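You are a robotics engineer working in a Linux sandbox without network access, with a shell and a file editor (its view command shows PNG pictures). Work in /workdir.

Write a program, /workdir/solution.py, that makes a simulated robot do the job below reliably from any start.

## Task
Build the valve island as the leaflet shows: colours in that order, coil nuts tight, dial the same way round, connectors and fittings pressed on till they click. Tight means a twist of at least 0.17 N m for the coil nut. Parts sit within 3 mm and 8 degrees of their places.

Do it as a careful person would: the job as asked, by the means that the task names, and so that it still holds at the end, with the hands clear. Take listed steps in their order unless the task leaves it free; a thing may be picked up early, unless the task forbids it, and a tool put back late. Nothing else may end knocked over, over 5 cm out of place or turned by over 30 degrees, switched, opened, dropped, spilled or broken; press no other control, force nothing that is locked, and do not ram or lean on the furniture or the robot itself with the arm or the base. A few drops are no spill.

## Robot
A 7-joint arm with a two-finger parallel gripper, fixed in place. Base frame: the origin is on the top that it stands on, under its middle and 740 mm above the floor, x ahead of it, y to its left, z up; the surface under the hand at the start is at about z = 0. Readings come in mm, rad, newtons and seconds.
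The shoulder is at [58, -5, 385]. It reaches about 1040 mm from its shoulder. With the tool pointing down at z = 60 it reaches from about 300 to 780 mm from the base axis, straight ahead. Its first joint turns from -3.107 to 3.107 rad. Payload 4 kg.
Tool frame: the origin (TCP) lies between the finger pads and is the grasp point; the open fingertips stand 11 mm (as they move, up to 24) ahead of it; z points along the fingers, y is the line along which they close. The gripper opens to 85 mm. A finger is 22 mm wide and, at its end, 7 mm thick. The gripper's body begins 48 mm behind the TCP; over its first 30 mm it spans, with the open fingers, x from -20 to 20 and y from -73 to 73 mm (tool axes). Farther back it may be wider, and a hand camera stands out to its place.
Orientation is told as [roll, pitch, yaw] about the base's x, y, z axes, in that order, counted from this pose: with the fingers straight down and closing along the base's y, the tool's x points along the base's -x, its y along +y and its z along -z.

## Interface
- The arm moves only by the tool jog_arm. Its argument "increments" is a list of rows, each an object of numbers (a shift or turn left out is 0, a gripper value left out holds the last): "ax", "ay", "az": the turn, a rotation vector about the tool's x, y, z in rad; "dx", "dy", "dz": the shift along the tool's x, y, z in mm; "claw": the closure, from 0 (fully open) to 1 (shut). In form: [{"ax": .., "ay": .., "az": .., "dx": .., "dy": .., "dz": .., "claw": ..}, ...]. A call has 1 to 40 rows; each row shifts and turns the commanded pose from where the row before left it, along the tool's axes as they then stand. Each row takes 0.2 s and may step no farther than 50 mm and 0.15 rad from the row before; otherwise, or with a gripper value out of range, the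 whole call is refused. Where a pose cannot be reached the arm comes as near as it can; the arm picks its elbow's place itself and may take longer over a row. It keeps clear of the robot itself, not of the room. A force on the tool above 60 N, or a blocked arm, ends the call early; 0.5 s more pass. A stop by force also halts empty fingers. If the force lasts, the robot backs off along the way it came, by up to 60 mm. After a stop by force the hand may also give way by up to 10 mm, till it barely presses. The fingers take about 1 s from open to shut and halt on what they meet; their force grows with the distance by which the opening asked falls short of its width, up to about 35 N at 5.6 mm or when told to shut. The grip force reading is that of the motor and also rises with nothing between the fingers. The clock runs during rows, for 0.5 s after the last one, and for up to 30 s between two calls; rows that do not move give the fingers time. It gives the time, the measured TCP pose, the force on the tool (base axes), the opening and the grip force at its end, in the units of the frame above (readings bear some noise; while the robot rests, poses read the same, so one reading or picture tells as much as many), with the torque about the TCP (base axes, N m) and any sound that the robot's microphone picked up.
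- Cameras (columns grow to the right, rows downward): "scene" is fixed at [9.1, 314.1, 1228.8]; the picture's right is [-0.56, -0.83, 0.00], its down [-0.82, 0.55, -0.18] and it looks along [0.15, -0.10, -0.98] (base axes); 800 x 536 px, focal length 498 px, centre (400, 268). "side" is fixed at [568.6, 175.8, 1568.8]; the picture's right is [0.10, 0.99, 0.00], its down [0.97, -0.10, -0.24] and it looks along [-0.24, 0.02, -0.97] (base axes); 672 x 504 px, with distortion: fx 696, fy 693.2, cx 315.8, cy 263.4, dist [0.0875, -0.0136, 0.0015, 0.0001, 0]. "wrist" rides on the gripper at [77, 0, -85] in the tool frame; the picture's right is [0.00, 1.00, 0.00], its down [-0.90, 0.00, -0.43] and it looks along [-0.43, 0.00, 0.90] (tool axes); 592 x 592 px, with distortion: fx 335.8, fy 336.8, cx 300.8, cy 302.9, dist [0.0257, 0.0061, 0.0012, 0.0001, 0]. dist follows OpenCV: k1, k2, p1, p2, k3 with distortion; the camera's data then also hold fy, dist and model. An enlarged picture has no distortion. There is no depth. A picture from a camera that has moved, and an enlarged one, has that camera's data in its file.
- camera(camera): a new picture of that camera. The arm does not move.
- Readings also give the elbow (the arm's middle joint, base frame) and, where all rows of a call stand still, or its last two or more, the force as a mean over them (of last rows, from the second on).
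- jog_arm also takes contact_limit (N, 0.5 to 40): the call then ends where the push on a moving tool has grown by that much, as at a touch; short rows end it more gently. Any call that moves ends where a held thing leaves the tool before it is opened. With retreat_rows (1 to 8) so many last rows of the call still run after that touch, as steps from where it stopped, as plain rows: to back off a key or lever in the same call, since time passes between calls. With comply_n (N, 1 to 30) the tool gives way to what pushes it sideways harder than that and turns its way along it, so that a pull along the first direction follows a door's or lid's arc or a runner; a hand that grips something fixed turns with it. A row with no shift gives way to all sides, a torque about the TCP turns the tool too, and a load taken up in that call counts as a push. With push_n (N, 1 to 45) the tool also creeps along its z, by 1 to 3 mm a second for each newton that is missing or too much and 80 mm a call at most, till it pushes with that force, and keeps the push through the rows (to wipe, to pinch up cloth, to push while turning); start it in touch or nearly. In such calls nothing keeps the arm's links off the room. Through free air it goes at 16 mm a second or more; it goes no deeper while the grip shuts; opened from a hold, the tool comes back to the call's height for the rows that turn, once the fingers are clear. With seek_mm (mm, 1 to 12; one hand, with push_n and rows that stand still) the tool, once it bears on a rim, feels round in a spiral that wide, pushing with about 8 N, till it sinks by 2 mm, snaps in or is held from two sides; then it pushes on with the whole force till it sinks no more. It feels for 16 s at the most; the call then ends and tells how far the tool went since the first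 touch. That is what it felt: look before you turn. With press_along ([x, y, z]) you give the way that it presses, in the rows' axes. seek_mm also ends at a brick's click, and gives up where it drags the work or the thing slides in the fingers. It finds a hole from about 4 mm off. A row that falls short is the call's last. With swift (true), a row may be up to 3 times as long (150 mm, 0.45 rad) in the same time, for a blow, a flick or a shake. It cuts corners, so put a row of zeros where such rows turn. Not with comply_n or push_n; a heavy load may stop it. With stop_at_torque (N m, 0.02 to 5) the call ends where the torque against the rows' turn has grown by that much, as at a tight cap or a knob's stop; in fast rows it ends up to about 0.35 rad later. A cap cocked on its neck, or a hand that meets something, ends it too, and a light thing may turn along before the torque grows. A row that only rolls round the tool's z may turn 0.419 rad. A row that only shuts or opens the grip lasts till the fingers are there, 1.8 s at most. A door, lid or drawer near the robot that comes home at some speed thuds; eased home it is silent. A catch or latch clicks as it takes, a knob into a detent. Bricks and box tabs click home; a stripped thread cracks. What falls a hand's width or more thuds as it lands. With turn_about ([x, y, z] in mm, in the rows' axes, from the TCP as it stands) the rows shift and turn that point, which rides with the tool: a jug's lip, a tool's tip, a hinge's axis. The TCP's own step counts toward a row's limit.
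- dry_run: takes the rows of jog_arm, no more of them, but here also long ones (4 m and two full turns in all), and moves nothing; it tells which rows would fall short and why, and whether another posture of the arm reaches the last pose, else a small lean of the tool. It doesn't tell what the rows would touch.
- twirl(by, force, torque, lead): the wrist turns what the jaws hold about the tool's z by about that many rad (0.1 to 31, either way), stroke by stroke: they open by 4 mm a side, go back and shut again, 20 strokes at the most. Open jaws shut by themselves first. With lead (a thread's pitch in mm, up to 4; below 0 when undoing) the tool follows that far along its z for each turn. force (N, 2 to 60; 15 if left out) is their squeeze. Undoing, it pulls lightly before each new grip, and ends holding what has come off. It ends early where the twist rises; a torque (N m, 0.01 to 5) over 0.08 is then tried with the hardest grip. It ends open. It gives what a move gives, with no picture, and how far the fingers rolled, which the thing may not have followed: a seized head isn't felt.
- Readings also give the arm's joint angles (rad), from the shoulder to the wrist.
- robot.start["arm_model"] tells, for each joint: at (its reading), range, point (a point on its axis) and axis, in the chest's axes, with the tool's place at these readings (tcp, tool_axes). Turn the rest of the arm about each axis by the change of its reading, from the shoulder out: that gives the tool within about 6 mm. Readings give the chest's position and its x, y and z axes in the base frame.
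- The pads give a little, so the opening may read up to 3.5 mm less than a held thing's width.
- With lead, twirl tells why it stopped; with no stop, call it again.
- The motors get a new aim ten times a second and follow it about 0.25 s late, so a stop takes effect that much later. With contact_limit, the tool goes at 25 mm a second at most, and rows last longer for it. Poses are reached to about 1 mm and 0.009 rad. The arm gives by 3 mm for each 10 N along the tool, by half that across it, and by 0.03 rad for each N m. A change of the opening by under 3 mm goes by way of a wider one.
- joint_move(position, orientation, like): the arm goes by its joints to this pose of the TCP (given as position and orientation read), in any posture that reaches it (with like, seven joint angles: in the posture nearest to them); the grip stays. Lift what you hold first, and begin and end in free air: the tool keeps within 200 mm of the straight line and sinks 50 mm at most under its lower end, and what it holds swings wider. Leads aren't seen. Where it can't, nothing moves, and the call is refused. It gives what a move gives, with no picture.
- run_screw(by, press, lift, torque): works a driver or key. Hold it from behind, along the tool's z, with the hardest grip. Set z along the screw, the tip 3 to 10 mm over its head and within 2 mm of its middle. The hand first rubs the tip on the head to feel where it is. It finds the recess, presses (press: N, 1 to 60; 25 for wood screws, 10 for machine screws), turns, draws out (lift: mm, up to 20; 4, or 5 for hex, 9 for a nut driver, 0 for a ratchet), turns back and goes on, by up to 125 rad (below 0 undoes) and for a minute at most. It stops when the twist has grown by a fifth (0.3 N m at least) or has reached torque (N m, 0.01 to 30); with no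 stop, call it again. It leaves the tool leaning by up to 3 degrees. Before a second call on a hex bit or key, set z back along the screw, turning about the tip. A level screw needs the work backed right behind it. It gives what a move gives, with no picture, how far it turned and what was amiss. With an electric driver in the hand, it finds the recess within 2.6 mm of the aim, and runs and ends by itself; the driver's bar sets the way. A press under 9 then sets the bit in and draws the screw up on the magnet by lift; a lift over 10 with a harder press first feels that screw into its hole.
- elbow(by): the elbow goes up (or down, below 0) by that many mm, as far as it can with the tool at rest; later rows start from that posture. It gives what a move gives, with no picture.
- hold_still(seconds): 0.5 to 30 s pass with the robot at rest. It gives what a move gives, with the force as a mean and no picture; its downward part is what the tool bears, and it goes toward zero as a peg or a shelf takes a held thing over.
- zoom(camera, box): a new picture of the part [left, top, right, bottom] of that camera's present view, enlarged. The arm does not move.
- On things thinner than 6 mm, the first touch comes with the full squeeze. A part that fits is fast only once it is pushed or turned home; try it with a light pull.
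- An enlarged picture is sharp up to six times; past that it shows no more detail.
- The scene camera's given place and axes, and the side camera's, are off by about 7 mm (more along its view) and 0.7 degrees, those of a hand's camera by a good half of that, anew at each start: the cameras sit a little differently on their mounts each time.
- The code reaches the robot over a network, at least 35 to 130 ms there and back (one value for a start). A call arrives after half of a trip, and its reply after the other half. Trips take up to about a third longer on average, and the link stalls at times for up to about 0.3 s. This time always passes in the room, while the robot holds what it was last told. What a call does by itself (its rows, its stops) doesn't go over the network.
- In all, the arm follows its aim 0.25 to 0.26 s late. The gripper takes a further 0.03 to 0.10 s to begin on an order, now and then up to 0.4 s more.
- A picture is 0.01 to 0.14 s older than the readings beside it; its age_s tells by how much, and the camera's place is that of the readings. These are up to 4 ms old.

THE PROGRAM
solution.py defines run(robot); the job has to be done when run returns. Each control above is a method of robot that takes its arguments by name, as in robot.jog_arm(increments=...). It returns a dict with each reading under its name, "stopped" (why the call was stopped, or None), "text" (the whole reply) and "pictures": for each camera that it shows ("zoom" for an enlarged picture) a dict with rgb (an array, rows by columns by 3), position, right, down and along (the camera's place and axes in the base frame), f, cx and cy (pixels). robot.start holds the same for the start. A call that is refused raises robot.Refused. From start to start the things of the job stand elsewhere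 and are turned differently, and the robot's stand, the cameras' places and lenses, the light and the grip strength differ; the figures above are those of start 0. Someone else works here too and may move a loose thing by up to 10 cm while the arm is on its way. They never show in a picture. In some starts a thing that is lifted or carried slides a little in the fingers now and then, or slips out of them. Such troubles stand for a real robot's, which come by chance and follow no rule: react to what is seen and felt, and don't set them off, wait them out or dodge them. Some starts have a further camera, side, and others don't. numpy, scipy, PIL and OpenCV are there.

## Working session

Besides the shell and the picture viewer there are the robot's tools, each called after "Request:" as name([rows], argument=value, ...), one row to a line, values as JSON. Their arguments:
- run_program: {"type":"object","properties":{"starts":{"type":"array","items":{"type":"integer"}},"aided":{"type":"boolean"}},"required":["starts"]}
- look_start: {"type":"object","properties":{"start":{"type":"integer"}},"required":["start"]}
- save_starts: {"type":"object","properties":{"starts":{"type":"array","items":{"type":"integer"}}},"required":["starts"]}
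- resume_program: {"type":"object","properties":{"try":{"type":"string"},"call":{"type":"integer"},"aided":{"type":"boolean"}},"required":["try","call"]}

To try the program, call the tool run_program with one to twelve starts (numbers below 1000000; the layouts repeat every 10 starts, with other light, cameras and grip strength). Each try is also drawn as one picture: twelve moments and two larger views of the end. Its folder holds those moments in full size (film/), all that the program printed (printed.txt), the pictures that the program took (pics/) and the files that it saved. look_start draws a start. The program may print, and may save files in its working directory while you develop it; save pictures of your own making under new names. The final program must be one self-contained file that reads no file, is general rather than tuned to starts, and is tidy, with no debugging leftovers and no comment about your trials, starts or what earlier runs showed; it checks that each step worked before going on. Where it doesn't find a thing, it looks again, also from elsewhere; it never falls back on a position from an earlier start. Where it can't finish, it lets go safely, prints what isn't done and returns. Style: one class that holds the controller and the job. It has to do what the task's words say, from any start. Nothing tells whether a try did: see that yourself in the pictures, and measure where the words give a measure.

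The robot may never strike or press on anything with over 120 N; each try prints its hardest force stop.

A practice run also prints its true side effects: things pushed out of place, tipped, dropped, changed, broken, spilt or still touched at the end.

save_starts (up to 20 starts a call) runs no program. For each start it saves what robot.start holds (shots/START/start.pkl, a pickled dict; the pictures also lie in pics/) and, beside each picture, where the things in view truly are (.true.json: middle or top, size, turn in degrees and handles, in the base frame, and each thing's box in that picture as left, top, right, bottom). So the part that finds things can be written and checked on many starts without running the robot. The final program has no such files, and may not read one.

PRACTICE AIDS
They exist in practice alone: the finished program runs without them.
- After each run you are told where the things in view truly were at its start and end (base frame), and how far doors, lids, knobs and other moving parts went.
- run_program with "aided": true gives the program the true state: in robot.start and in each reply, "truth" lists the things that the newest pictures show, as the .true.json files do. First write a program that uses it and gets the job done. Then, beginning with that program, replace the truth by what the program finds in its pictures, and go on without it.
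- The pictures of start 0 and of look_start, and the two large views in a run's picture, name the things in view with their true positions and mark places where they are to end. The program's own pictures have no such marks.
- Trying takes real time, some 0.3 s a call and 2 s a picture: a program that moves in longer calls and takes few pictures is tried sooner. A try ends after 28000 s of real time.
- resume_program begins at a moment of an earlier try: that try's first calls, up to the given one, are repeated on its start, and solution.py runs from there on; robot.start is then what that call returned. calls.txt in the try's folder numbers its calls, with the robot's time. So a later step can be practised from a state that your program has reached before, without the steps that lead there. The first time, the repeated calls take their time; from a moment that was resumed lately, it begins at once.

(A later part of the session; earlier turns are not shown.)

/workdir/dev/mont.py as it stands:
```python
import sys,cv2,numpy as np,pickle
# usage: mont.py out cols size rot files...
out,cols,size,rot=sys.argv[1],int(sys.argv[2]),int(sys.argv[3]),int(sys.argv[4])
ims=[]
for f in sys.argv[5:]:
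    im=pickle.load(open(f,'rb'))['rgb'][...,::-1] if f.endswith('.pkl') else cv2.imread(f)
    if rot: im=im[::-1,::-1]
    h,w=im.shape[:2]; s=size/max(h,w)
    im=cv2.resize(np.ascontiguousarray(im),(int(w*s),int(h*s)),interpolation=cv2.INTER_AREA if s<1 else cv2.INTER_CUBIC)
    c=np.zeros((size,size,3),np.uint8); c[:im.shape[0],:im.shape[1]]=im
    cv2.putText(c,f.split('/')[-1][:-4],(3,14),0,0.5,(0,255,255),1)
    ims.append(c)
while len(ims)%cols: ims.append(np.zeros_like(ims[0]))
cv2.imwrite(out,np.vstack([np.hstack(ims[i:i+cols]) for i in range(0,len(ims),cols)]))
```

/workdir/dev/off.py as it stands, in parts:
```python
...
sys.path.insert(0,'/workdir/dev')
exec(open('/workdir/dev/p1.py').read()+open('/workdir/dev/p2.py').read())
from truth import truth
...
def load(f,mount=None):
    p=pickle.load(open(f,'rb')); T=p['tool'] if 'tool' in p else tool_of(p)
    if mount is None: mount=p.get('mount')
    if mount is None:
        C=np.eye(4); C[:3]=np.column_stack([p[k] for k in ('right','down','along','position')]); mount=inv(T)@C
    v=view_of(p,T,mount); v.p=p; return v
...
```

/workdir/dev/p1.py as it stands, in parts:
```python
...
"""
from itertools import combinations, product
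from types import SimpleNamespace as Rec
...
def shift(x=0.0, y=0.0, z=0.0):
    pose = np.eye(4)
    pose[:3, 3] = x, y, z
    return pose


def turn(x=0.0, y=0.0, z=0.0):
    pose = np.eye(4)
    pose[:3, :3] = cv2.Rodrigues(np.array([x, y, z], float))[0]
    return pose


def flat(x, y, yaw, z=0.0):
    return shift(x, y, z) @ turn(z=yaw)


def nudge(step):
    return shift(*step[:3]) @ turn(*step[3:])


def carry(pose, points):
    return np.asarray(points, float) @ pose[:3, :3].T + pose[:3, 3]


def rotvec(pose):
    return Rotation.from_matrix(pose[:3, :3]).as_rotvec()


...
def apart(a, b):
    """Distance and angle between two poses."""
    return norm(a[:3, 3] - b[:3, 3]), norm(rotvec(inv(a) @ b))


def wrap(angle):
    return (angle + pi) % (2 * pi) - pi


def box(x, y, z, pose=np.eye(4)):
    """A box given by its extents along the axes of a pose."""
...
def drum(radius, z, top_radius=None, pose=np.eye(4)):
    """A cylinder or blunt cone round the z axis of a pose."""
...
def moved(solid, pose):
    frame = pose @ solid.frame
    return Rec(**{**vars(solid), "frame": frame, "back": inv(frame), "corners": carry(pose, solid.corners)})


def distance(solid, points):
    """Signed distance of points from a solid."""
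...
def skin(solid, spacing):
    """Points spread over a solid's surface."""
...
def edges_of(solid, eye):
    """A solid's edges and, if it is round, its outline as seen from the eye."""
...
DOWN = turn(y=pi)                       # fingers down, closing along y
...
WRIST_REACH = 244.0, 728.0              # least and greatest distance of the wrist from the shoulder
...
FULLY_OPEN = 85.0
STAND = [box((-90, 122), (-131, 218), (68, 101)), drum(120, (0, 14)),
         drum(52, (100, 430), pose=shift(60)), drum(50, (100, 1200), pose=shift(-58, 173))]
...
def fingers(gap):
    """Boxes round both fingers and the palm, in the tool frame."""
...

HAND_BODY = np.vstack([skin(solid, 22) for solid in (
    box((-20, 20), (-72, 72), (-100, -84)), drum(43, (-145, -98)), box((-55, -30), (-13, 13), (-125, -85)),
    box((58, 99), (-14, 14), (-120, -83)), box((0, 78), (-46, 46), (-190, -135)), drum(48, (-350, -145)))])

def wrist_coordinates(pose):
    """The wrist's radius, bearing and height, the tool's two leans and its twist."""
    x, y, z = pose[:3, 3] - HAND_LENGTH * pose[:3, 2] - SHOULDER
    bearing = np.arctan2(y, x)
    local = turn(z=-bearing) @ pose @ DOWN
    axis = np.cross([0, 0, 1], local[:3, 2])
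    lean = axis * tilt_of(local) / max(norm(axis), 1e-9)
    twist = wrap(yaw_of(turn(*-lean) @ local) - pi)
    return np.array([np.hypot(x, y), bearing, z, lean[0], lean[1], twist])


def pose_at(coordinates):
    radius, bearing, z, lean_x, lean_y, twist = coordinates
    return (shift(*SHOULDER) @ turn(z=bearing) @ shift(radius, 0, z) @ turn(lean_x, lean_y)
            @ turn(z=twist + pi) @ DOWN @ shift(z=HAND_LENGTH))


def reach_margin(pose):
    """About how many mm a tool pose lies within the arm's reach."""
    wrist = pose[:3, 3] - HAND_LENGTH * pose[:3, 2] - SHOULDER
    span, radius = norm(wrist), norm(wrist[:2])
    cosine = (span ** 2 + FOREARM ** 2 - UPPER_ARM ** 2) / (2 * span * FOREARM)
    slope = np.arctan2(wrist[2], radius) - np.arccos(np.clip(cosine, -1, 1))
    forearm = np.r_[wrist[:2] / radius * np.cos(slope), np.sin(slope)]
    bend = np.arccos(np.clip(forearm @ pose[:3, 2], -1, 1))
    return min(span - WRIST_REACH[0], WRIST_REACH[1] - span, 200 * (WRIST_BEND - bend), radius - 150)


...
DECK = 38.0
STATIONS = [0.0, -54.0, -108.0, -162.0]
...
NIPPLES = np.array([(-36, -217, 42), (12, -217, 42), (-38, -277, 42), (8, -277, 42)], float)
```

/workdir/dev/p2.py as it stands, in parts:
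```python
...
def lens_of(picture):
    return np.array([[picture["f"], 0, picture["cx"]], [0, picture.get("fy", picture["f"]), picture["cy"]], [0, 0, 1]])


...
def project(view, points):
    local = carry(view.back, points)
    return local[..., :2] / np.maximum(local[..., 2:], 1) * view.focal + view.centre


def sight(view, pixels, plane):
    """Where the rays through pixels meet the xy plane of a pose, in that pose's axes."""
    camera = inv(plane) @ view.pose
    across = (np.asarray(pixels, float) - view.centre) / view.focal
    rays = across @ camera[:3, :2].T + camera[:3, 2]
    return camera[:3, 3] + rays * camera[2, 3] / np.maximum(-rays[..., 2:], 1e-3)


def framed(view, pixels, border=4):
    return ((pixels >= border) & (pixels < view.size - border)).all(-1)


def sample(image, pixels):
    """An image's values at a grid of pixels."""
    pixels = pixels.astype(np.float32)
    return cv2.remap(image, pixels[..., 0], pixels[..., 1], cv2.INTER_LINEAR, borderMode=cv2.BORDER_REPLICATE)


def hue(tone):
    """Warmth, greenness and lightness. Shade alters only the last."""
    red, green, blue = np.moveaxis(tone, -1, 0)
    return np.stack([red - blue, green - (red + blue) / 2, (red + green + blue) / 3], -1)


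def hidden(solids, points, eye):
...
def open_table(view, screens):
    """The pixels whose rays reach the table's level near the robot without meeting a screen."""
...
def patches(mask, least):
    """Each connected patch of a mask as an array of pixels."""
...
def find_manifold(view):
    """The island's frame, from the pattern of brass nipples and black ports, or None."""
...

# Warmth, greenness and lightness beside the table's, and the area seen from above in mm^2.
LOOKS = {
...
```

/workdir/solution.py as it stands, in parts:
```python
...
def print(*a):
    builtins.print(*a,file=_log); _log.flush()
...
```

```bash
cd /workdir; python3 - <<'E'
s=open('dev/p2.py').read()
a=s.index('# Warmth, greenness and lightness beside')
s=s[:a]+'''# Warmth, greenness and lightness beside the table's, share of warm pixels, and area in mm^2.
LOOKS = {
    ("body", "red"): (1.49, -0.65, -0.8, 0.8, 2700), ("body", "green"): (-0.18, 0.72, -0.75, 0, 2600),
    ("body", "blue"): (-1.04, 0.06, -0.45, 0, 2600), ("body", "yellow"): (1.42, 0.36, -0.15, 0.8, 2700),
    ("coil", None): (0.21, -0.03, -0.88, 0, 1950), ("nut", None): (1.14, 0.26, -0.4, 0.7, 660),
    ("connector", None): (0.17, -0.02, -0.05, 0.06, 600), ("silencer", None): (0.52, 0, -0.72, 0.4, 520),
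    ("cap", None): (0.98, -0.4, -0.5, 0.7, 720), ("gauge", None): (0.24, -0.01, 0.33, 0, 1220),
}


def beside_table(view, free):
    """A view's colours less the table's, and the pixels that stand out from it."""
    colour = hue(view.tone)
    colour -= np.median(colour[free], 0)
    differs = (colour[..., 0] > 0.09) | (colour[..., 0] < -0.25) | (colour[..., 1] > 0.15)
    differs = cv2.morphologyEx(differs.astype(np.uint8), cv2.MORPH_OPEN, np.ones((2, 2), np.uint8))
    return colour, cv2.morphologyEx(differs, cv2.MORPH_CLOSE, np.ones((3, 3), np.uint8)).astype(bool)


def find_things(view, colour, differs, free):
    """The things that stand out from the table, each with the part it most resembles."""
    inside = cv2.erode(free.astype(np.uint8), np.ones((3, 3), np.uint8), borderValue=0)
    found = []
    for pixels in patches(differs & free, 30):
        columns, rows = pixels.T
        outline = sight(view, cv2.convexHull(pixels)[:, 0], shift(z=14))[:, :2].astype(np.float32)
        (x, y), size, degrees = cv2.minAreaRect(outline)
        area, whole = cv2.contourArea(outline), inside[rows, columns].all()
        if area < 200 or min(size) < 10 or max(size) > 130:
            continue
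        shades = colour[rows, columns]
        look = np.r_[np.median(shades, 0), np.mean(shades[:, 0] > 0.6)]
        unlike = {name: np.hypot(norm((look - own[:4]) / [0.25, 0.13, 0.35, 0.2]),
                                 np.log(area / own[4]) / (0.3 if whole or area > own[4] else 0.9))
                  for name, own in LOOKS.items()}
        name = min(unlike, key=unlike.get)
        if whole or unlike[name] < 2:
            spot = np.array([x, y, 14])
            hull = box((-size[0] / 2, size[0] / 2), (-size[1] / 2, size[1] / 2), (0, 34), flat(x, y, np.radians(degrees)))
            blur = norm(spot - view.eye) ** 3 / view.eye[2] ** 2 * (1 if whole else 3)
            found.append(Rec(name=name, unlike=unlike, spot=spot, solids=[hull], blur=blur, pose=None))
    return found


def shown_edges(part, pose, view, screens):
    """Points and tangents on those edges of a part that a view can show, in the part's frame."""
    eye = carry(inv(pose), view.eye)
    pieces = [edge for solid in part.solids for edge in edges_of(solid, eye)] + part.marks
    points, tangents = map(np.vstack, zip(*pieces))
    placed = carry(pose, points)
    shown = framed(view, project(view, placed)) & ~hidden(part.solids, points, eye) & ~hidden(screens, placed, view.eye)
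    return points[shown], tangents[shown]


def match_edges(view, points, tangents, reach):
    """For each edge point: how far to its side the picture's edge lies, how strong that is, and which way it faces."""
    rays = points - view.eye
    sideways = np.cross(rays, tangents)
    square = norm(sideways, axis=1) / norm(rays, axis=1)
    sideways /= np.maximum(norm(sideways, axis=1, keepdims=True), 1e-9)
    pitch = max(0.15, 0.7 * norm(rays, axis=1).mean() / view.focal[0])
    steps = pitch * np.arange(-int(reach / pitch) - 3, int(reach / pitch) + 4)
    grid = points[:, None] + steps[:, None] * sideways[:, None]
    profile = sum(sample(view.tone, project(view, grid + slide * tangents[:, None])) for slide in (-0.5, 0, 0.5)) / 3
    change = norm(profile[:, 2:] - profile[:, :-2], axis=-1)
    before, at, after = change[:, :-2], change[:, 1:-1], change[:, 2:]
    strength = np.where((at >= before) & (at > after), at ** 2 / (at ** 2 + 0.07 ** 2), 0)
    best = np.arange(len(points)), (strength * at ** 0.25 * np.exp(-(steps[2:-2] / reach) ** 2)).argmax(1)
    fine = 0.5 * (before - after)[best] / np.minimum((before - 2 * at + after)[best], -1e-6)
    return steps[2:-2][best[1]] + pitch * np.clip(fine, -1, 1), strength[best] * (square > 0.25), sideways


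def fit_edges(part, pose, views, pivot, spread, screens=(), reaches=(4, 3, 2, 1.2, 0.8)):
    """Moves a part about a pivot, within a spread, onto its edges in the views. Gives its pose and the share that match."""
    spread, total, share = np.array(spread, float), np.zeros(6), 0.0
    for reach in reaches:
        slopes, misses, weights = [], [], []
        for view in views:
            points, tangents = shown_edges(part, pose, view, screens)
            if len(points) < 12:
                continue
            points = carry(pose, points)
            miss, weight, sideways = match_edges(view, points, tangents @ pose[:3, :3].T, reach)
            sideways = sideways @ pivot[:3, :3]
            slopes.append(np.c_[sideways, np.cross(carry(inv(pivot), points), sideways)] * spread)
            misses.append(miss)
            weights.append(weight)
        if not slopes:
            return pose, 0.0
        slope, miss, weight = map(np.concatenate, (slopes, misses, weights))
        step = np.zeros(6)
        for _ in range(6):
            trust = weight / (1 + ((miss - slope @ step) / (0.3 * reach)) ** 2)
            step = np.linalg.solve(slope.T * trust @ slope + np.eye(6), slope.T @ (trust * miss) - total)
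        total += step
        pose = pivot @ nudge(step * spread) @ inv(pivot) @ pose
        share = np.mean(weight * np.exp(-((miss - slope @ step) / 0.5) ** 2))
    return pose, share
'''
open('dev/p2.py','w').write(s)
s=open('dev/p1.py').read()
s=s.replace('''from itertools import combinations, product''','''from functools import lru_cache
from itertools import product''')
a=s.index('HAND_BODY = '); b=s.index('def wrist_coordinates')
s=s[:a]+'''HAND_BODY = [box((-20, 20), (-72, 72), (-100, -84)), drum(43, (-145, -98)), box((-55, -30), (-13, 13), (-125, -85)),
             box((58, 99), (-14, 14), (-120, -83)), box((0, 78), (-46, 46), (-190, -135)), drum(48, (-350, -145))]


@lru_cache(None)
def hand_points(gap, fine=True):
    """Points over the whole hand at an opening, in the tool frame."""
    spacing = 4 if fine else 14
    return np.vstack([skin(solid, spacing) for solid in fingers(gap)]
                     + [skin(solid, spacing + norm(solid.half) / 7) for solid in HAND_BODY])


def clearance(points, solids, enough=30):
    """The least distance of points from solids, up to what is enough."""
    low, high = points.min(0), points.max(0)
    for solid in solids:
        own_low, own_high = solid.corners.min(0) - max(enough, 0), solid.corners.max(0) + max(enough, 0)
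        if (own_low < high).all() and (own_high > low).all():
            near = points[((points > own_low) & (points < own_high)).all(1)]
            enough = min(enough, distance(solid, near).min(initial=enough))
    return enough


'''+s[b:]
s=s.replace('''def reach_margin(pose):''','''def route(stops, step):
    """Tool poses in small steps through stops given in wrist coordinates, round the shoulder's dead zone."""
    poses = []
    for start, end in zip(stops, stops[1:]):
        line = np.linspace(start, end, 13)
        line[1:-1, 0] = np.maximum(line[1:-1, 0], np.sqrt(np.maximum((WRIST_REACH[0] + 4) ** 2 - line[1:-1, 2] ** 2, 0)))
        marks = [pose_at(point) for point in line]
        rows = np.cumsum([0] + [max(np.divide(apart(a, b), (step, step / 340))) + 1e-6 for a, b in zip(marks, marks[1:])])
        if rows[-1] > 0.01:
            poses += [pose_at([np.interp(row, rows, column) for column in line.T])
                      for row in np.linspace(0, rows[-1], int(rows[-1]) + 2)[1:]]
    return poses


def straight(start, goal, step):
    """Tool poses in small steps along a straight line."""
    count = int(max(np.divide(apart(start, goal), (step, 0.13)))) + 1
    way, spin = goal[:3, 3] - start[:3, 3], rotvec(inv(start) @ goal)
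    return [shift(*way * part) @ start @ turn(*spin * part) for part in np.arange(1, count + 1) / count]


def reach_margin(pose):''')
s+='''MANIFOLD = [box((-62, 40), (-322, 58), (0, 10)), box((-70, 34), (-302, 32), (0, DECK))]
MANIFOLD += [drum(4, (DECK, 106), pose=shift(y=y)) for y in STATIONS]
MANIFOLD += [drum(3, (DECK, 66), pose=shift(-32, y)) for y in STATIONS]
MANIFOLD += [drum(10, (DECK, 56), pose=shift(x, y)) for x, y, _ in NIPPLES]
'''
open('dev/p1.py','w').write(s)
E
cat > dev/p3.py <<'E'


# ---------------------------------------------------------------- the controller and the job

class ValveIslandBuilder:
    def __init__(self, robot):
        self.robot, self.reading = robot, robot.start
        self.lens = robot.start["pictures"]["wrist"]
        camera = np.eye(4)
        camera[:3] = np.column_stack([self.lens[key] for key in ("right", "down", "along", "position")])
        self.mount = inv(self.pose) @ camera
        self.island = None
        self.fixtures = list(STAND)     # what never moves, the parts already mounted included
        self.things = []                # what lies loose
        self.load = None                # points of the held part, in the tool frame

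    # ------------------------------------------------------------ moving

    @property
    def pose(self):
        pose = shift(*self.reading["position"])
        pose[:3, :3] = Rotation.from_euler("xyz", self.reading["orientation"]).as_matrix()
        return pose @ DOWN

    @property
    def gap(self):
        return self.reading["finger_gap"]

    def obstacles(self, without=None):
        return self.fixtures + [solid for thing in self.things if thing is not without for solid in thing.solids]

    def follow(self, poses, **options):
        """Runs through tool poses. False if the arm stopped on the way."""
        steps = [inv(a) @ b for a, b in zip([self.pose] + poses, poses)]
        rows = [dict(zip(("dx", "dy", "dz", "ax", "ay", "az"), map(float, [*step[:3, 3], *rotvec(step)]))) for step in steps]
        for first in range(0, len(rows), 40):
            self.reading = self.robot.jog_arm(increments=rows[first:first + 40], **options)
            if self.reading["stopped"]:
                return False
        return True

    def glide(self, goal, step=20, **options):
        return self.follow(straight(self.pose, goal, step), **options)

    def rest(self, seconds=0.5):
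        self.reading = self.robot.hold_still(seconds=seconds)

    def open_to(self, gap):
        self.reading = self.robot.jog_arm(increments=[{"claw": float(np.clip(1 - gap / FULLY_OPEN, 0, 1))}])

    def room_at(self, pose, solids):
        points = hand_points(round(self.gap), False)
        points = carry(pose, points if self.load is None else np.vstack([points, self.load]))
        return min(clearance(points, solids), points[:, 2].min())

    def way_to(self, goal):
        """The lowest free way to a tool pose, or None."""
        solids, joints = self.obstacles(), self.reading["joint angles"]
        ends = [wrist_coordinates(self.pose), wrist_coordinates(goal)]
        ends[0][5] = joints[4] + joints[6] + wrap(ends[0][5] - joints[4] - joints[6])
        rooms = [(pose, self.room_at(pose, solids) - 2) for pose in (self.pose, goal)]
        for height in (0, 90, 130, 170, 210, 260, 320, 380):
            raised = [end + [0, 0, max(height - pose_at(end)[2, 3], 0), 0, 0, 0] for end in ends]
            way = route([ends[0], *raised, ends[1]], 45)
            if all(reach_margin(pose) > -3 and self.room_at(pose, solids) > min(
                    24, *[room + 0.15 * apart(pose, end)[0] for end, room in rooms]) for pose in way):
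                return way
        return None

    def travel(self, goal):
        """Goes to a tool pose through free air."""
        for _ in range(3):
            way = self.way_to(goal)
            if way is None:
                raise RuntimeError("there is no free way for the arm")
            if self.follow(way) and np.all(np.less(apart(self.pose, goal), (4, 0.03))):
                return
        raise RuntimeError("the arm does not get where it should")

    # ------------------------------------------------------------ seeing

    def picture(self):
        return view_of(self.robot.camera(camera="wrist")["pictures"]["wrist"], self.pose, self.mount)

    def close_up(self, point, radius):
        """An enlarged view of what lies within a radius of a point."""
        local = carry(inv(self.pose @ self.mount), point)
        middle = cv2.projectPoints(local, np.zeros(3), np.zeros(3), lens_of(self.lens),
                                   np.array(self.lens.get("dist", np.zeros(5)), float))[0].ravel()
        size = np.array(self.lens["rgb"].shape[1::-1])
        half = np.clip(radius * self.lens["f"] * norm(local) / local[2] ** 2, size.min() / 12, size.min() / 2)
        middle = np.clip(middle, half, size - half)
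        reply = self.robot.zoom(camera="wrist", box=[int(edge) for edge in np.r_[middle - half, middle + half]])
        return view_of(reply["pictures"]["zoom"], self.pose, self.mount)

    def hand_solids(self):
        return [moved(solid, self.pose) for solid in fingers(self.gap) + HAND_BODY[:1]]

    def look_at(self, target, span, side=(0, 0, 1), twist=0.0):
        """Brings the camera to a distance from a target, as nearly on the given side of it as the room allows."""
        solids, options = self.obstacles(), []
        side = np.divide(side, norm(side))
        facing = shift(*target) @ turn(z=np.arctan2(side[1], side[0])) @ turn(y=np.arccos(side[2]))
        slants = [(0, 0)] + [(slant, bearing) for slant in (0.15, 0.3, 0.5) for bearing in np.arange(8) * pi / 4]
        for (slant, bearing), roll, aside, farther in product(slants, np.arange(16) * pi / 8, (0, 0.3), (1, 1.4)):
            eye = facing @ turn(slant * np.cos(bearing), slant * np.sin(bearing)) @ shift(z=span * farther)
            pose = eye @ turn(z=roll) @ DOWN @ turn(x=-aside) @ inv(self.mount)
            own = wrist_coordinates(pose)[5]
            if pose[2, 2] < -0.6 and abs(own) < 2.7 and reach_margin(pose) > 12:
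                options.append((slant + 0.15 * aside + 0.6 * (farther - 1) + 0.05 * abs(own - twist), pose, eye[:3, 3]))
        for _, pose, eye in sorted(options, key=lambda option: option[0])[:150]:
            if (self.room_at(pose, solids) > 20 and not hidden(self.fixtures[:len(STAND)], np.array([target]), eye).any()
                    and self.way_to(pose) is not None):
                self.travel(pose)
                return self.rest()
        raise RuntimeError("there is no place to look from")
E
cat > dev/harness.py <<'E'


# ======== development harness
import builtins, pickle, time, traceback
np.set_printoptions(precision=2, suppress=True, linewidth=220)
_log = open('log.txt', 'w')
def log(*a):
    builtins.print(*a, file=_log); _log.flush()
_view_of = view_of
_last = {}
def view_of(picture, tool, mount):
    view = _view_of(picture, tool, mount); view.raw = dict(picture, tool=tool, mount=mount); return view
def keep(view, name, **more):
    pickle.dump(dict(view.raw, **more), open(name + '.pkl', 'wb'))
def show(b, tag=''):
    l = b.reading
    log(tag, 't', l['time'], l['position'], l['orientation'], 'F', l['force'], 'T', l['ft_torque'], 'gap', l['finger_gap'], l['grasp_force'], 'q', l['joint angles'], l['stopped'] or '')
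E
cat > dev/mk.sh <<'E'
#!/bin/bash
cd /workdir; cat dev/p1.py dev/p2.py dev/p3.py dev/harness.py "$@" > solution.py; python3 -m py_compile solution.py
E
chmod +x dev/mk.sh
cat > dev/e1.py <<'E'

def run(robot):
    b = ValveIslandBuilder(robot)
    try: job(b)
    except Exception: log(traceback.format_exc())
def job(b):
    b.fixtures.append(box((430, 700), (-110, 370), (0, 275)))
    b.travel(shift(60) @ turn(z=0.4) @ flat(320, 0, pi, 340) @ DOWN); b.rest()
    m = find_manifold(b.picture()); log(m)
    b.fixtures += [moved(s, m) for s in MANIFOLD]
    def multi(name, P, span, radius, views):
        for k, (side, twist) in enumerate(views):
            try:
                t = time.time(); b.look_at(P, span, side, twist); show(b, f'{name}{k} {time.time()-t:.1f}')
                keep(b.close_up(P, radius), f'{name}{k}')
            except RuntimeError as e: log(name, k, e)
    V = [((0, 0, 1), 0), ((0.1, 0.8, 1), -1.5), ((0.1, -0.8, 1), 1.5), ((0.55, 0, 1), 0), ((-0.4, 0.1, 1), 2.5)]
    multi('sta', carry(m, (-10, -27, 55)), 220, 80, V)
    multi('stb', carry(m, (-10, -135, 55)), 220, 80, V)
    multi('nip', carry(m, (-12, -250, 45)), 200, 70, V + [((0.1, -1.5, 1), 1.5)])
    b.look_at(carry(m, (-12, -270, 0)), 400); v = b.picture(); keep(v, 'wide')
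    free = open_table(v, b.fixtures[:4] + b.fixtures[5:] + b.hand_solids())
    found = find_things(v, *beside_table(v, free), free)
    b.look_at(np.array([380, -350, 0.]), 400); v = b.picture(); keep(v, 'wide2')
    free = open_table(v, b.fixtures[:4] + b.fixtures[5:] + b.hand_solids())
    found += find_things(v, *beside_table(v, free), free)
    for f in found: log(f.name, f.spot, min(f.unlike.values()), f.blur)
    V = [((0, 0, 1), 0), ((0.2, 1.0, 1), -1.5), ((0.2, -1.0, 1), 1.5), ((1.0, -0.3, 1), 0), ((-1.0, 0.1, 1), 2.5)]
    for kind in ('silencer', 'cap', 'gauge', 'nut', 'connector'):
        c = [f for f in found if f.name[0] == kind]
        if not c: continue
        f = min(c, key=lambda f: norm(f.spot[:2] - (350, -330)) + 50 * min(f.unlike.values()))
        multi(kind, f.spot, 190, 32, V)
    multi('body', np.array([373, 524, 12.]), 190, 48, V)
    multi('coil', np.array([218, 440, 12.]), 190, 48, V)
    # how exactly does the arm settle?
    goal = flat(330, 330, pi, 180) @ DOWN
    b.travel(goal)
    rng = np.random.default_rng(0)
    for k in range(6):
        g = shift(*rng.uniform(-3, 3, 3)) @ goal
        for j in range(4):
            b.follow([g]); e = inv(g) @ b.pose; log('settle', k, j, e[:3, 3], rotvec(e) * 1000)
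E
dev/mk.sh dev/e1.py
```

```text
(no output)
```

Request:
run_program(starts=[0])

```text
start 0: the program ran to its end; ended at 303 s after 162 calls; force stops 1, the hardest at 60 N; side effects: none; picture: runs/010_start0/film.png
truly, at the start (base frame, mm): valve body middle [174.0, 583.0, 12.0], turned 109.0 degrees; solenoid coil middle [76.0, 306.0, 15.0], turned -141.0 degrees; valve body middle [519.0, 460.0, 12.0], turned -158.0 degrees; solenoid coil middle [365.0, 431.0, 15.0], turned -114.0 degrees; valve body middle [306.0, 654.0, 12.0], turned 171.0 degrees; solenoid coil middle [218.0, 440.0, 15.0], turned -40.0 degrees; valve body middle [373.0, 524.0, 12.0], turned -28.0 degrees; solenoid coil middle [424.0, 684.0, 15.0], turned 15.0 degrees; coil nut middle [379.0, -239.0, 7.0], turned 104.0 degrees; coil connector middle [178.0, 146.0, 13.0], turned -12.0 degrees; coil nut middle [489.0, -114.0, 7.0], turned -155.0 degrees; coil connector middle [68.0, -192.0, 13.0], turned 30.0 degrees; coil nut middle [222.0, -257.0, 7.0], turned 163.0 degrees; coil connector middle [407.0, -49.0, 13.0], turned -68.0 degrees; coil nut middle [322.0, -290.0, 7.0], turned 68.0 degrees; coil connector middle [157.0, -175.0, 13.0], turned 78.0 degrees
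truly, at the end (base frame, mm): valve body middle [174.0, 583.0, 12.0], turned 109.0 degrees; solenoid coil middle [76.0, 306.0, 15.0], turned -141.0 degrees; valve body middle [519.0, 460.0, 12.0], turned -158.0 degrees; solenoid coil middle [365.0, 431.0, 15.0], turned -114.0 degrees; valve body middle [306.0, 654.0, 12.0], turned 171.0 degrees; solenoid coil middle [218.0, 440.0, 15.0], turned -40.0 degrees; valve body middle [373.0, 524.0, 12.0], turned -28.0 degrees; solenoid coil middle [424.0, 684.0, 15.0], turned 15.0 degrees; coil nut middle [379.0, -239.0, 7.0], turned 104.0 degrees; coil connector middle [178.0, 146.0, 13.0], turned -12.0 degrees; coil nut middle [489.0, -114.0, 7.0], turned -155.0 degrees; coil connector middle [68.0, -192.0, 13.0], turned 30.0 degrees; coil nut middle [222.0, -257.0, 7.0], turned 163.0 degrees; coil connector middle [407.0, -49.0, 13.0], turned -68.0 degrees; coil nut middle [322.0, -290.0, 7.0], turned 68.0 degrees; coil connector middle [157.0, -175.0, 13.0], turned 78.0 degrees
```

```bash
cd /workdir; cut -c1-230 runs/010_start0/log.txt; grep -n -i "force\|stop" runs/010_start0/calls.txt | cut -c1-300 | head
```

```text
[[  1.     0.01   0.   306.07]
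 [ -0.01   1.     0.   310.58]
 [  0.     0.     1.     0.  ]
 [  0.     0.     0.     1.  ]]
sta0 1.2 t 9.1 [249.3, 239.2, 180.0] [-0.004, 0.145, -2.361] F [0.4, 1.3, 0.3] T [0.05, 0.0, 0.02] gap 85.1 0.1 q [0.632, 0.386, -0.354, 2.405, 0.595, 0.272, -0.738] 
sta1 2.0 t 12.8 [274.3, 357.7, 141.0] [0.726, 0.344, -2.974] F [-0.1, 0.2, 0.6] T [-0.01, 0.03, -0.01] gap 85.1 0.0 q [1.419, 1.023, 0.065, 1.44, 0.454, 1.339, -1.59] 
sta2 3.1 t 21.3 [309.4, 158.6, 113.6] [0.0, 0.822, -1.442] F [0.5, 0.1, 0.3] T [-0.02, -0.03, 0.0] gap 85.1 0.0 q [-0.764, 1.138, -0.723, 2.354, -0.539, 0.182, 2.529] 
sta3 2.2 t 26.9 [317.5, 273.2, 166.4] [-0.211, 0.094, -2.381] F [0.5, 0.0, 0.2] T [-0.03, -0.01, 0.0] gap 85.1 0.0 q [0.737, 0.522, 0.143, 2.164, -0.663, 0.489, 0.75] 
sta4 2.5 t 33.3 [279.8, 309.1, 165.7] [-0.281, 0.164, 0.454] F [0.7, 0.3, 0.4] T [-0.01, -0.02, -0.06] gap 85.1 0.0 q [0.866, 0.73, -0.3, 1.765, 0.379, 1.014, 2.239] 
stb0 3.1 t 41.7 [267.1, 188.9, 165.2] [-0.005, 0.446, 2.747] F [-0.7, 1.1, -0.5] T [-0.01, -0.01, 0.0] gap 85.1 0.1 q [1.936, 0.686, 1.002, 2.503, -0.628, 0.204, -0.85] 
stb1 1.3 t 45.2 [271.7, 248.6, 139.7] [0.726, 0.344, -2.974] F [-0.6, -0.1, -0.3] T [0.0, 0.0, 0.03] gap 85.1 0.0 q [1.953, 1.157, 0.998, 1.874, -0.302, 0.991, -0.852] 
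stb2 3.0 t 52.8 [264.4, 59.1, 128.7] [-0.56, 0.583, -2.44] F [-0.6, 0.3, 0.3] T [0.0, -0.02, 0.01] gap 85.1 0.1 q [-0.4, 0.902, 0.372, 2.492, -1.206, 0.939, 2.896] 
stb3 1.6 t 56.5 [310.8, 151.7, 165.8] [-0.244, 0.108, -2.841] F [-0.3, 0.1, 0.0] T [-0.01, -0.01, 0.02] gap 85.1 0.1 q [0.67, 0.45, 0.511, 2.477, -1.239, 0.497, 1.278] 
stb4 2.6 t 63.0 [283.0, 190.5, 167.6] [-0.147, 0.08, 0.108] F [-0.1, 0.2, 0.7] T [0.0, 0.05, -0.01] gap 85.1 0.0 q [0.911, 0.497, 0.183, 2.192, -0.03, 0.611, 2.539] 
nip0 1.6 t 67.6 [291.4, 30.8, 137.7] [-0.005, 0.449, -1.574] F [-0.2, 0.2, -0.7] T [-0.02, 0.02, -0.02] gap 85.1 0.2 q [-0.709, 0.651, -0.384, 2.48, -0.703, 0.286, 2.644] 
nip1 1.9 t 72.8 [268.8, 110.3, 121.6] [0.625, 0.115, -2.695] F [-0.5, 0.1, -0.1] T [0.0, -0.01, 0.0] gap 85.1 0.0 q [1.916, 1.107, 1.087, 2.435, -0.848, 0.471, 0.216] 
nip2 2.1 t 78.8 [246.1, -29.6, 111.6] [-0.667, 0.356, -2.794] F [0.7, 0.0, 0.6] T [-0.01, -0.01, 0.04] gap 85.1 0.1 q [-0.63, 0.923, 0.431, 2.372, -0.995, 0.937, 2.517] 
nip3 1.6 t 83.0 [299.1, 64.8, 142.1] [0.054, 0.044, 2.733] F [0.0, 0.3, -0.2] T [0.0, -0.01, -0.01] gap 85.1 0.1 q [1.108, 0.7, 1.1, 2.513, -1.178, 0.593, 0.567] 
nip4 2.7 t 90.2 [286.6, 60.8, 140.7] [-0.003, 0.054, -0.246] F [-0.7, -0.2, -0.1] T [0.02, -0.01, 0.01] gap 85.1 0.1 q [0.209, 0.476, -0.023, 2.482, -0.052, 0.232, 2.717] 
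nip5 2.6 t 97.3 [267.5, -10.6, 105.8] [-0.881, -0.052, 2.626] F [-1.3, 0.6, -0.6] T [-0.01, -0.02, 0.01] gap 85.1 0.0 q [-1.292, 1.072, -0.168, 2.48, -1.173, 0.538, 1.906] 
('nut', None) [ 377.15 -238.9    14.  ] 1.1346913441348285 710.2834821210522
('nut', None) [ 321.05 -288.41   14.  ] 1.3461409714221608 821.2271490896088
('nut', None) [ 487.6  -114.83   14.  ] 0.8156253789879305 607.6077391981628
('cap', None) [ 358.93 -137.54   14.  ] 0.29971162007863317 498.5490092613044
('nut', None) [ 221.4  -255.87   14.  ] 1.0535084252682128 745.2406347233035
('connector', None) [410.32 -53.33  14.  ] 0.4630473270086625 444.93913481025277
('coil', None) [287.63 -21.52  14.  ] 0.3029252298995471 1120.446902179703
('connector', None) [ 150.53 -183.4    14.  ] 0.2840214701247099 642.773556520636
('gauge', None) [179.47 -96.51  14.  ] 0.42249375435424513 479.7596260091117
('connector', None) [175.01 148.33  14.  ] 0.4081413952418443 454.329334715247
('connector', None) [ 522.77 -658.43   14.  ] 3.521451691751246 849.6360253755548
('silencer', None) [ 506.05 -306.08   14.  ] 0.8135517607182996 426.7510240974676
('silencer', None) [ 500.28 -232.44   14.  ] 0.5943393144754489 466.8766652706342
('nut', None) [ 379.54 -241.62   14.  ] 1.0935873698305894 404.37114081574657
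('nut', None) [ 322.71 -291.5    14.  ] 1.0384084102492608 386.24377612138693
('nut', None) [ 493.3  -117.39   14.  ] 0.939957608389401 1877.1928475820923
('connector', None) [531.76 -51.41  14.  ] 0.8443383707224894 2491.0440681059126
('nut', None) [ 223.39 -259.46   14.  ] 1.1205544851410443 486.3017277154722
silencer0 1.7 t 114.3 [483.2, -282.6, 93.4] [0.0, 0.445, 2.358] F [-0.3, 0.1, 0.4] T [0.01, 0.01, 0.01] gap 85.1 0.1 q [2.189, -0.887, 2.615, 2.108, 2.084, 0.508, -2.128] 
silencer1 1.9 t 119.3 [508.0, -277.0, 96.6] [0.18, -0.225, -2.187] F [0.2, -0.4, -0.6] T [0.0, 0.01, 0.0] gap 85.1 0.1 q [2.257, -0.991, 2.433, 1.759, 1.288, 0.862, 0.407] 
silencer 2 the arm does not get where it should
silencer3 1.5 t 128.2 [547.1, -305.0, 91.3] [0.293, -0.307, 2.482] F [-0.8, 1.0, 0.2] T [0.01, 0.0, -0.01] gap 85.1 0.1 q [2.489, -1.297, 2.597, 0.822, 0.719, 1.538, -0.426] 
silencer4 2.4 t 134.5 [445.4, -329.5, 71.2] [0.717, 0.584, -1.697] F [-0.5, -0.5, 0.8] T [-0.02, 0.0, 0.02] gap 85.1 0.1 q [1.197, -1.74, 1.81, 1.777, 1.082, 0.696, 1.74] 
cap0 1.3 t 137.6 [336.2, -160.4, 97.1] [-0.003, 0.448, -2.36] F [-0.2, 0.2, -0.6] T [0.02, -0.01, 0.0] gap 85.1 0.1 q [1.518, -1.018, 2.267, 2.328, 1.129, 0.307, 0.675] 
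cap1 2.2 t 142.3 [308.6, -86.5, 101.6] [0.59, -0.112, -2.933] F [-0.5, -0.7, 0.5] T [0.01, -0.01, -0.01] gap 85.1 0.1 q [3.06, -0.923, 2.677, 2.498, 1.616, 0.955, -1.721] 
cap 2 there is no place to look from
cap 3 there is no place to look from
cap4 5.7 t 159.5 [321.7, -158.7, 89.7] [0.391, -0.255, -0.391] F [0.0, -0.3, -0.4] T [0.0, 0.0, 0.0] gap 85.1 0.1 q [1.628, -0.909, 2.562, 2.421, 0.525, -0.019, -2.894] 
gauge 0 the arm does not get where it should
gauge1 3.7 t 178.5 [209.0, -59.8, 87.6] [-0.539, -0.155, -1.067] F [0.2, 0.9, 0.5] T [0.01, -0.01, 0.01] gap 85.1 0.1 q [2.555, -1.304, 2.073, 2.452, 1.288, 1.356, 0.365] 
gauge2 2.7 t 184.8 [161.5, -149.3, 79.9] [-0.726, 0.056, 2.754] F [-0.3, 0.1, -0.8] T [0.02, -0.01, -0.01] gap 85.1 0.1 q [0.888, -1.325, 2.192, 2.236, 0.822, 0.848, 0.288] 
gauge3 1.6 t 188.2 [214.1, -107.1, 93.0] [-0.002, -0.361, 2.853] F [0.4, 0.0, 0.2] T [-0.01, 0.0, -0.02] gap 85.1 0.0 q [2.086, -0.888, 2.459, 2.389, 1.025, 0.693, -0.826] 
gauge4 3.4 t 196.2 [146.2, -151.6, 70.9] [0.831, 0.031, -0.461] F [0.2, 0.3, -0.6] T [-0.01, -0.01, 0.0] gap 85.1 0.1 q [1.187, -1.115, 2.751, 2.122, 0.11, 0.745, -2.101] 
nut0 3.8 t 203.9 [279.2, -247.9, 108.7] [-0.001, 0.143, 2.356] F [0.2, -0.3, 1.1] T [0.01, 0.01, 0.0] gap 85.1 0.0 q [1.705, -0.761, 2.443, 2.407, 1.679, 0.442, -1.517] 
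nut1 2.0 t 208.7 [317.5, -252.7, 91.7] [0.293, -0.297, -2.142] F [0.1, 0.0, -0.4] T [0.02, 0.0, 0.0] gap 85.1 0.1 q [2.19, -0.843, 2.676, 2.48, 2.194, 0.752, -0.506] 
nut 2 the arm does not get where it should
nut3 1.6 t 219.0 [363.9, -290.5, 90.3] [0.295, -0.309, 2.478] F [0.4, 0.1, 0.1] T [0.01, -0.02, 0.01] gap 85.1 0.0 q [2.248, -0.991, 2.681, 1.642, 0.747, 1.084, -0.592] 
nut4 2.5 t 224.9 [226.6, -335.6, 57.3] [0.511, 0.653, -2.203] F [-0.8, -1.0, 0.4] T [0.02, 0.02, -0.02] gap 85.1 0.1 q [0.642, -1.62, 1.984, 2.056, 1.098, 0.646, 1.609] 
connector 0 the arm does not get where it should
connector1 4.3 t 245.3 [185.6, -142.5, 81.7] [-0.724, 0.049, -0.778] F [0.2, 0.6, 0.1] T [0.03, 0.0, 0.01] gap 85.1 0.0 q [2.358, -1.403, 2.154, 2.417, 1.353, 1.553, 0.864] 
connector2 2.5 t 252.2 [131.0, -244.5, 69.3] [-0.852, 0.307, 3.007] F [0.3, -0.7, 1.3] T [-0.01, -0.01, 0.0] gap 85.1 0.1 q [0.911, -1.438, 2.197, 1.758, 0.606, 1.276, 0.986] 
connector3 1.8 t 256.6 [190.7, -182.8, 90.7] [0.297, -0.318, 2.478] F [0.0, 0.4, 0.1] T [0.0, 0.0, -0.01] gap 85.1 0.0 q [2.288, -0.801, 2.873, 2.33, 0.96, 0.597, -0.934] 
connector4 2.9 t 264.4 [107.5, -200.5, 87.3] [0.534, -0.153, -0.797] F [0.7, 0.1, -0.1] T [0.03, -0.01, 0.02] gap 85.1 0.0 q [0.897, -0.895, 2.777, 2.368, -0.152, 0.361, -1.798] 
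body 0 the arm does not get where it should
body 1 the arm does not get where it should
body 2 the arm does not get where it should
body 3 the arm does not get where it should
body 4 the arm does not get where it should
coil 0 the arm does not get where it should
coil 1 the arm does not get where it should
coil 2 the arm does not get where it should
coil 3 the arm does not get where it should
coil 4 the arm does not get where it should
Traceback (most recent call last):
  File "solution.py", line 645, in run
    try: job(b)
         ~~~^^^
  File "solution.py", line 679, in job
    b.travel(goal)
    ~~~~~~~~^^^^^^
  File "solution.py", line 586, in travel
    raise RuntimeError("the arm does not get where it should")
RuntimeError: the arm does not get where it should
```

View /workdir/runs/010_start0/film.png

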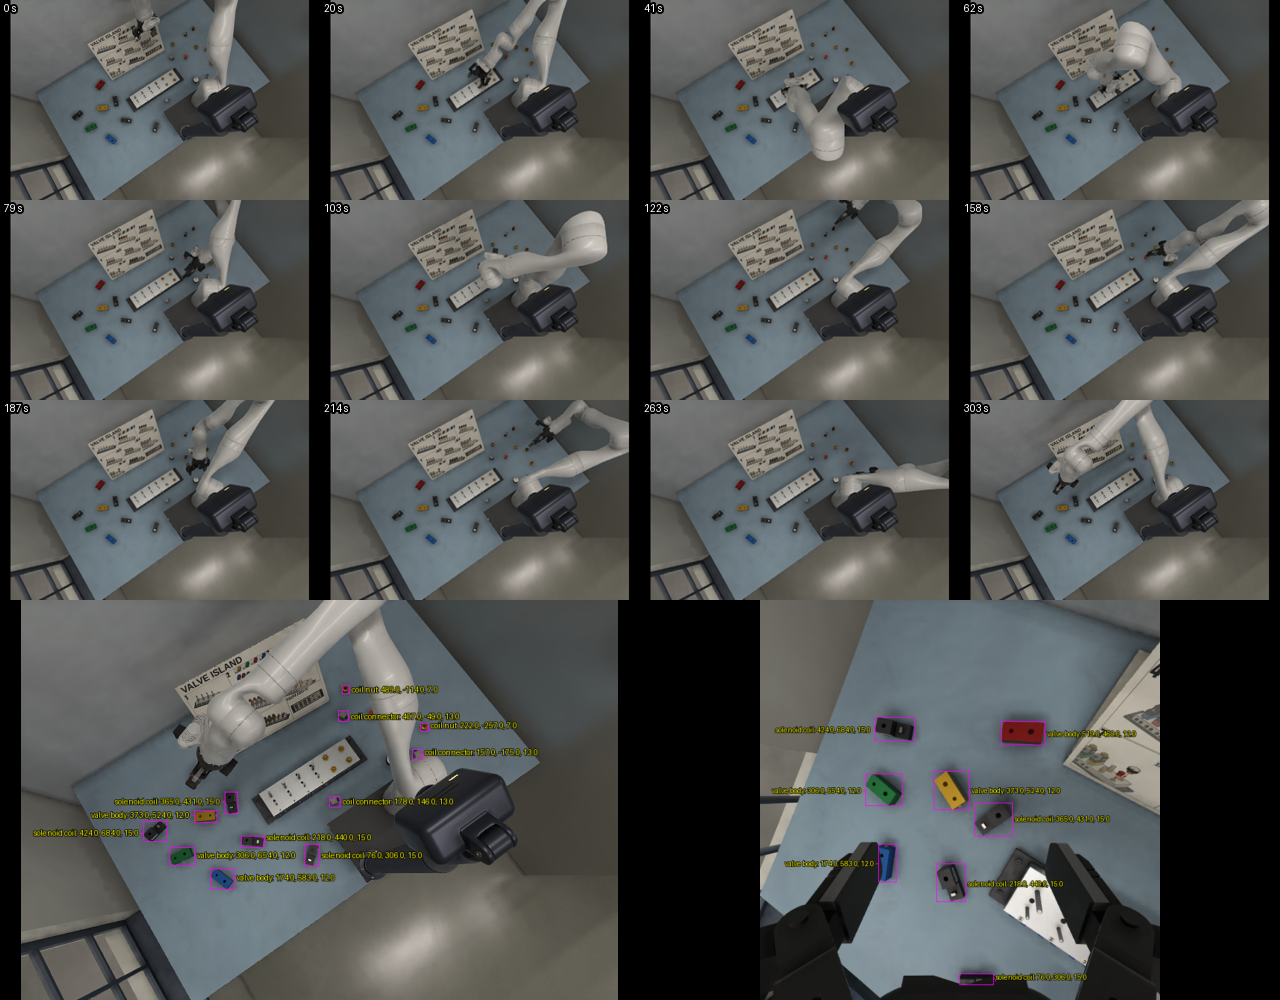

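```bash
cd /workdir; sed -n 1,200p runs/010_start0/calls.txt | cut -c1-200 | awk 'NR>58 && NR<100'; ls runs/010_start0 | head -80 | tr '\n' ' '; cat dev/kin.py
```

```text
59 113.2 s jog_arm
60 114.3 s hold_still
61 114.3 s zoom
62 118.2 s jog_arm
63 119.3 s hold_still
64 119.3 s zoom
65 122.5 s jog_arm
66 123.4 s jog_arm
67 124.2 s jog_arm
68 127.2 s jog_arm
69 128.2 s hold_still
70 128.2 s zoom
71 133.5 s jog_arm
72 134.5 s hold_still
73 134.6 s zoom
74 136.5 s jog_arm
75 137.6 s hold_still
76 137.6 s zoom
77 141.3 s jog_arm
78 142.3 s hold_still
79 142.4 s zoom
80 158.5 s jog_arm
81 159.5 s hold_still
82 159.6 s zoom
83 166.8 s jog_arm
84 167.9 s jog_arm
85 169.4 s jog_arm
86 177.4 s jog_arm
87 178.5 s hold_still
88 178.5 s zoom
89 183.7 s jog_arm
90 184.8 s hold_still
91 184.8 s zoom
92 187.2 s jog_arm
93 188.2 s hold_still
94 188.3 s zoom
95 195.2 s jog_arm
96 196.2 s hold_still
97 196.2 s zoom
98 202.8 s jog_arm
99 203.9 s hold_still
calls.txt cap0.pkl cap1.pkl cap4.pkl connector1.pkl connector2.pkl connector3.pkl connector4.pkl film film.png gauge1.pkl gauge2.pkl gauge3.pkl gauge4.pkl log.txt nip0.pkl nip1.pkl nip2.pkl nip3.pkl nip4.pkl nip5.pkl nut0.pkl nut1.pkl nut3.pkl nut4.pkl pics printed.txt silencer0.pkl silencer1.pkl silencer3.pkl silencer4.pkl solution.py sta0.pkl sta1.pkl sta2.pkl sta3.pkl sta4.pkl stb0.pkl stb1.pkl stb2.pkl stb3.pkl stb4.pkl wide.pkl wide2.pkl import numpy as np,pickle,re
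from scipy.spatial.transform import Rotation as Rot
s=pickle.load(open('shots/0/start.pkl','rb')); m=s['arm_model']
def fk(q,m=m):
    R=np.eye(3);t=np.zeros(3);pts=[];axs=[]
    for a,p,q0,qi in zip(m['axis'],m['point'],m['at'],q):
        a=np.array(a);a/=np.linalg.norm(a);p=np.array(p)
        pts.append(R@p+t+[0,0,384.9]);axs.append(R@a)
        Ri=Rot.from_rotvec(a*(qi-q0)).as_matrix()
        t=t+R@(p-Ri@p);R=R@Ri
    return R@np.array(m['tcp'])+t+[0,0,384.9],R@np.array(m['tool_axes']).T,np.array(pts),np.array(axs)
if __name__=='__main__':
    np.set_printoptions(precision=3,suppress=True)
    print(fk(np.zeros(7)))
    for l in open('runs/005_start0/printed.txt'):
        v=[eval(x) for x in re.findall(r'\[[^\]]+\]',l)]
        p,R,_,_=fk(v[4]); print(p-v[0],Rot.from_matrix(R@np.diag([-1,1,-1])).as_euler('xyz')-v[1])
    for i in range(1,6):
        mm=pickle.load(open(f'shots/{i}/start.pkl','rb'))['arm_model']; o=fk(np.zeros(7),mm); print(o[0],o[2][[1,3,5]].ravel())
```

```bash
cd /workdir; python3 - <<'E'
import pickle,numpy as np
np.set_printoptions(precision=3,suppress=True,linewidth=200)
s=pickle.load(open('shots/0/start.pkl','rb')); print(s['arm_model']); print({k:v for k,v in s.items() if k not in('arm_model','pictures','text','truth')})
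E
python3 dev/kin.py 2>/dev/null | head -22; python3 dev/mont.py /tmp/m.png 6 300 0 runs/010_start0/{sta,nip,sil,cap,gau,nut,conn}*.pkl
```

```text
{'at': [-0.46688, 0.67422, -1.02695, 1.60867, 0.60772, 1.21039, 2.45603], 'range': [[-3.05433, 3.05433], [-2.19911, 2.19911], [-3.05433, 3.05433], [0.03491, 2.53073], [-3.05433, 3.05433], [-2.04204, 2.04204], [-3.05433, 3.05433]], 'point': [[60.0, 0.0, -128.3], [57.6, -4.8, 0.0], [172.0, -69.6, 164.4], [287.0, -123.8, 332.1], [435.6, 4.5, 262.1], [512.3, 67.4, 224.8], [512.2, 67.5, 57.3]], 'axis': [[0.0, 0.0, 1.0], [0.4501, 0.893, 0.0], [-0.5575, 0.281, -0.7812], [-0.3641, 0.763, 0.5342], [-0.7245, -0.5924, 0.3524], [-0.6331, 0.7741, -0.0002], [-0.0003, 0.0, 1.0]], 'slides': [False, False, False, False, False, False, False], 'tcp': [512.2, 67.5, -84.7], 'tool_axes': [[-1.0, -0.0001, -0.0003], [-0.0001, 1.0, 0.0], [0.0003, 0.0, -1.0]]}
{'stopped': None, 'time': 0.0, 'position': [512.2, 67.6, 299.9], 'orientation': [0.0, 0.0, 0.0], 'force': [-0.5, -0.1, 0.1], 'ft_torque': [-0.01, 0.0, -0.03], 'finger_gap': 85.1, 'grasp_force': 0.0, 'joint angles': [-0.466, 0.674, -1.026, 1.609, 0.607, 1.211, 2.456], 'elbow': [284.9, -126.6, 715.3], 'chest position': [0.1, 0.1, 384.9], 'chest axes': [[1.0, 0.0, 0.0], [0.0, 1.0, 0.0], [0.0, 0.0, 1.0]]}
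(array([  60.033,    1.381, 1429.463]), array([[-1., -0.,  0.],
       [ 0., -1.,  0.],
       [ 0.,  0.,  1.]]), array([[  60.   ,    0.   ,  256.6  ],
       [  60.017,   -5.367,  384.9  ],
       [  59.973,  -11.741,  595.312],
       [  60.05 ,   -5.368,  805.657],
       [  60.057,    1.04 , 1013.988],
       [  60.009,    1.186, 1119.963],
       [  60.069,    1.371, 1287.463]]), array([[ 0.,  0.,  1.],
       [-0.,  1.,  0.],
       [-0.,  0., -1.],
       [-0.,  1., -0.],
       [-0., -0., -1.],
       [-0.,  1., -0.],
       [-0., -0., -1.]]))
[-0.66   0.002  0.494] [-0.     0.     0.002]
[-0.287 -0.452 -0.36 ] [-0.001  0.002 -0.   ]
[ 0.804 -0.487  0.067] [-0.001 -0.001 -0.001]
[-0.076  0.387  0.132] [ 0.001 -0.     0.001]
[ 0.435 -0.173  0.377] [-0.    -0.001 -0.001]
[-0.092 -0.077  0.169] [-0.    -0.     0.001]
[-0.132 -0.252  0.461] [ 0.001 -0.001  0.   ]
```

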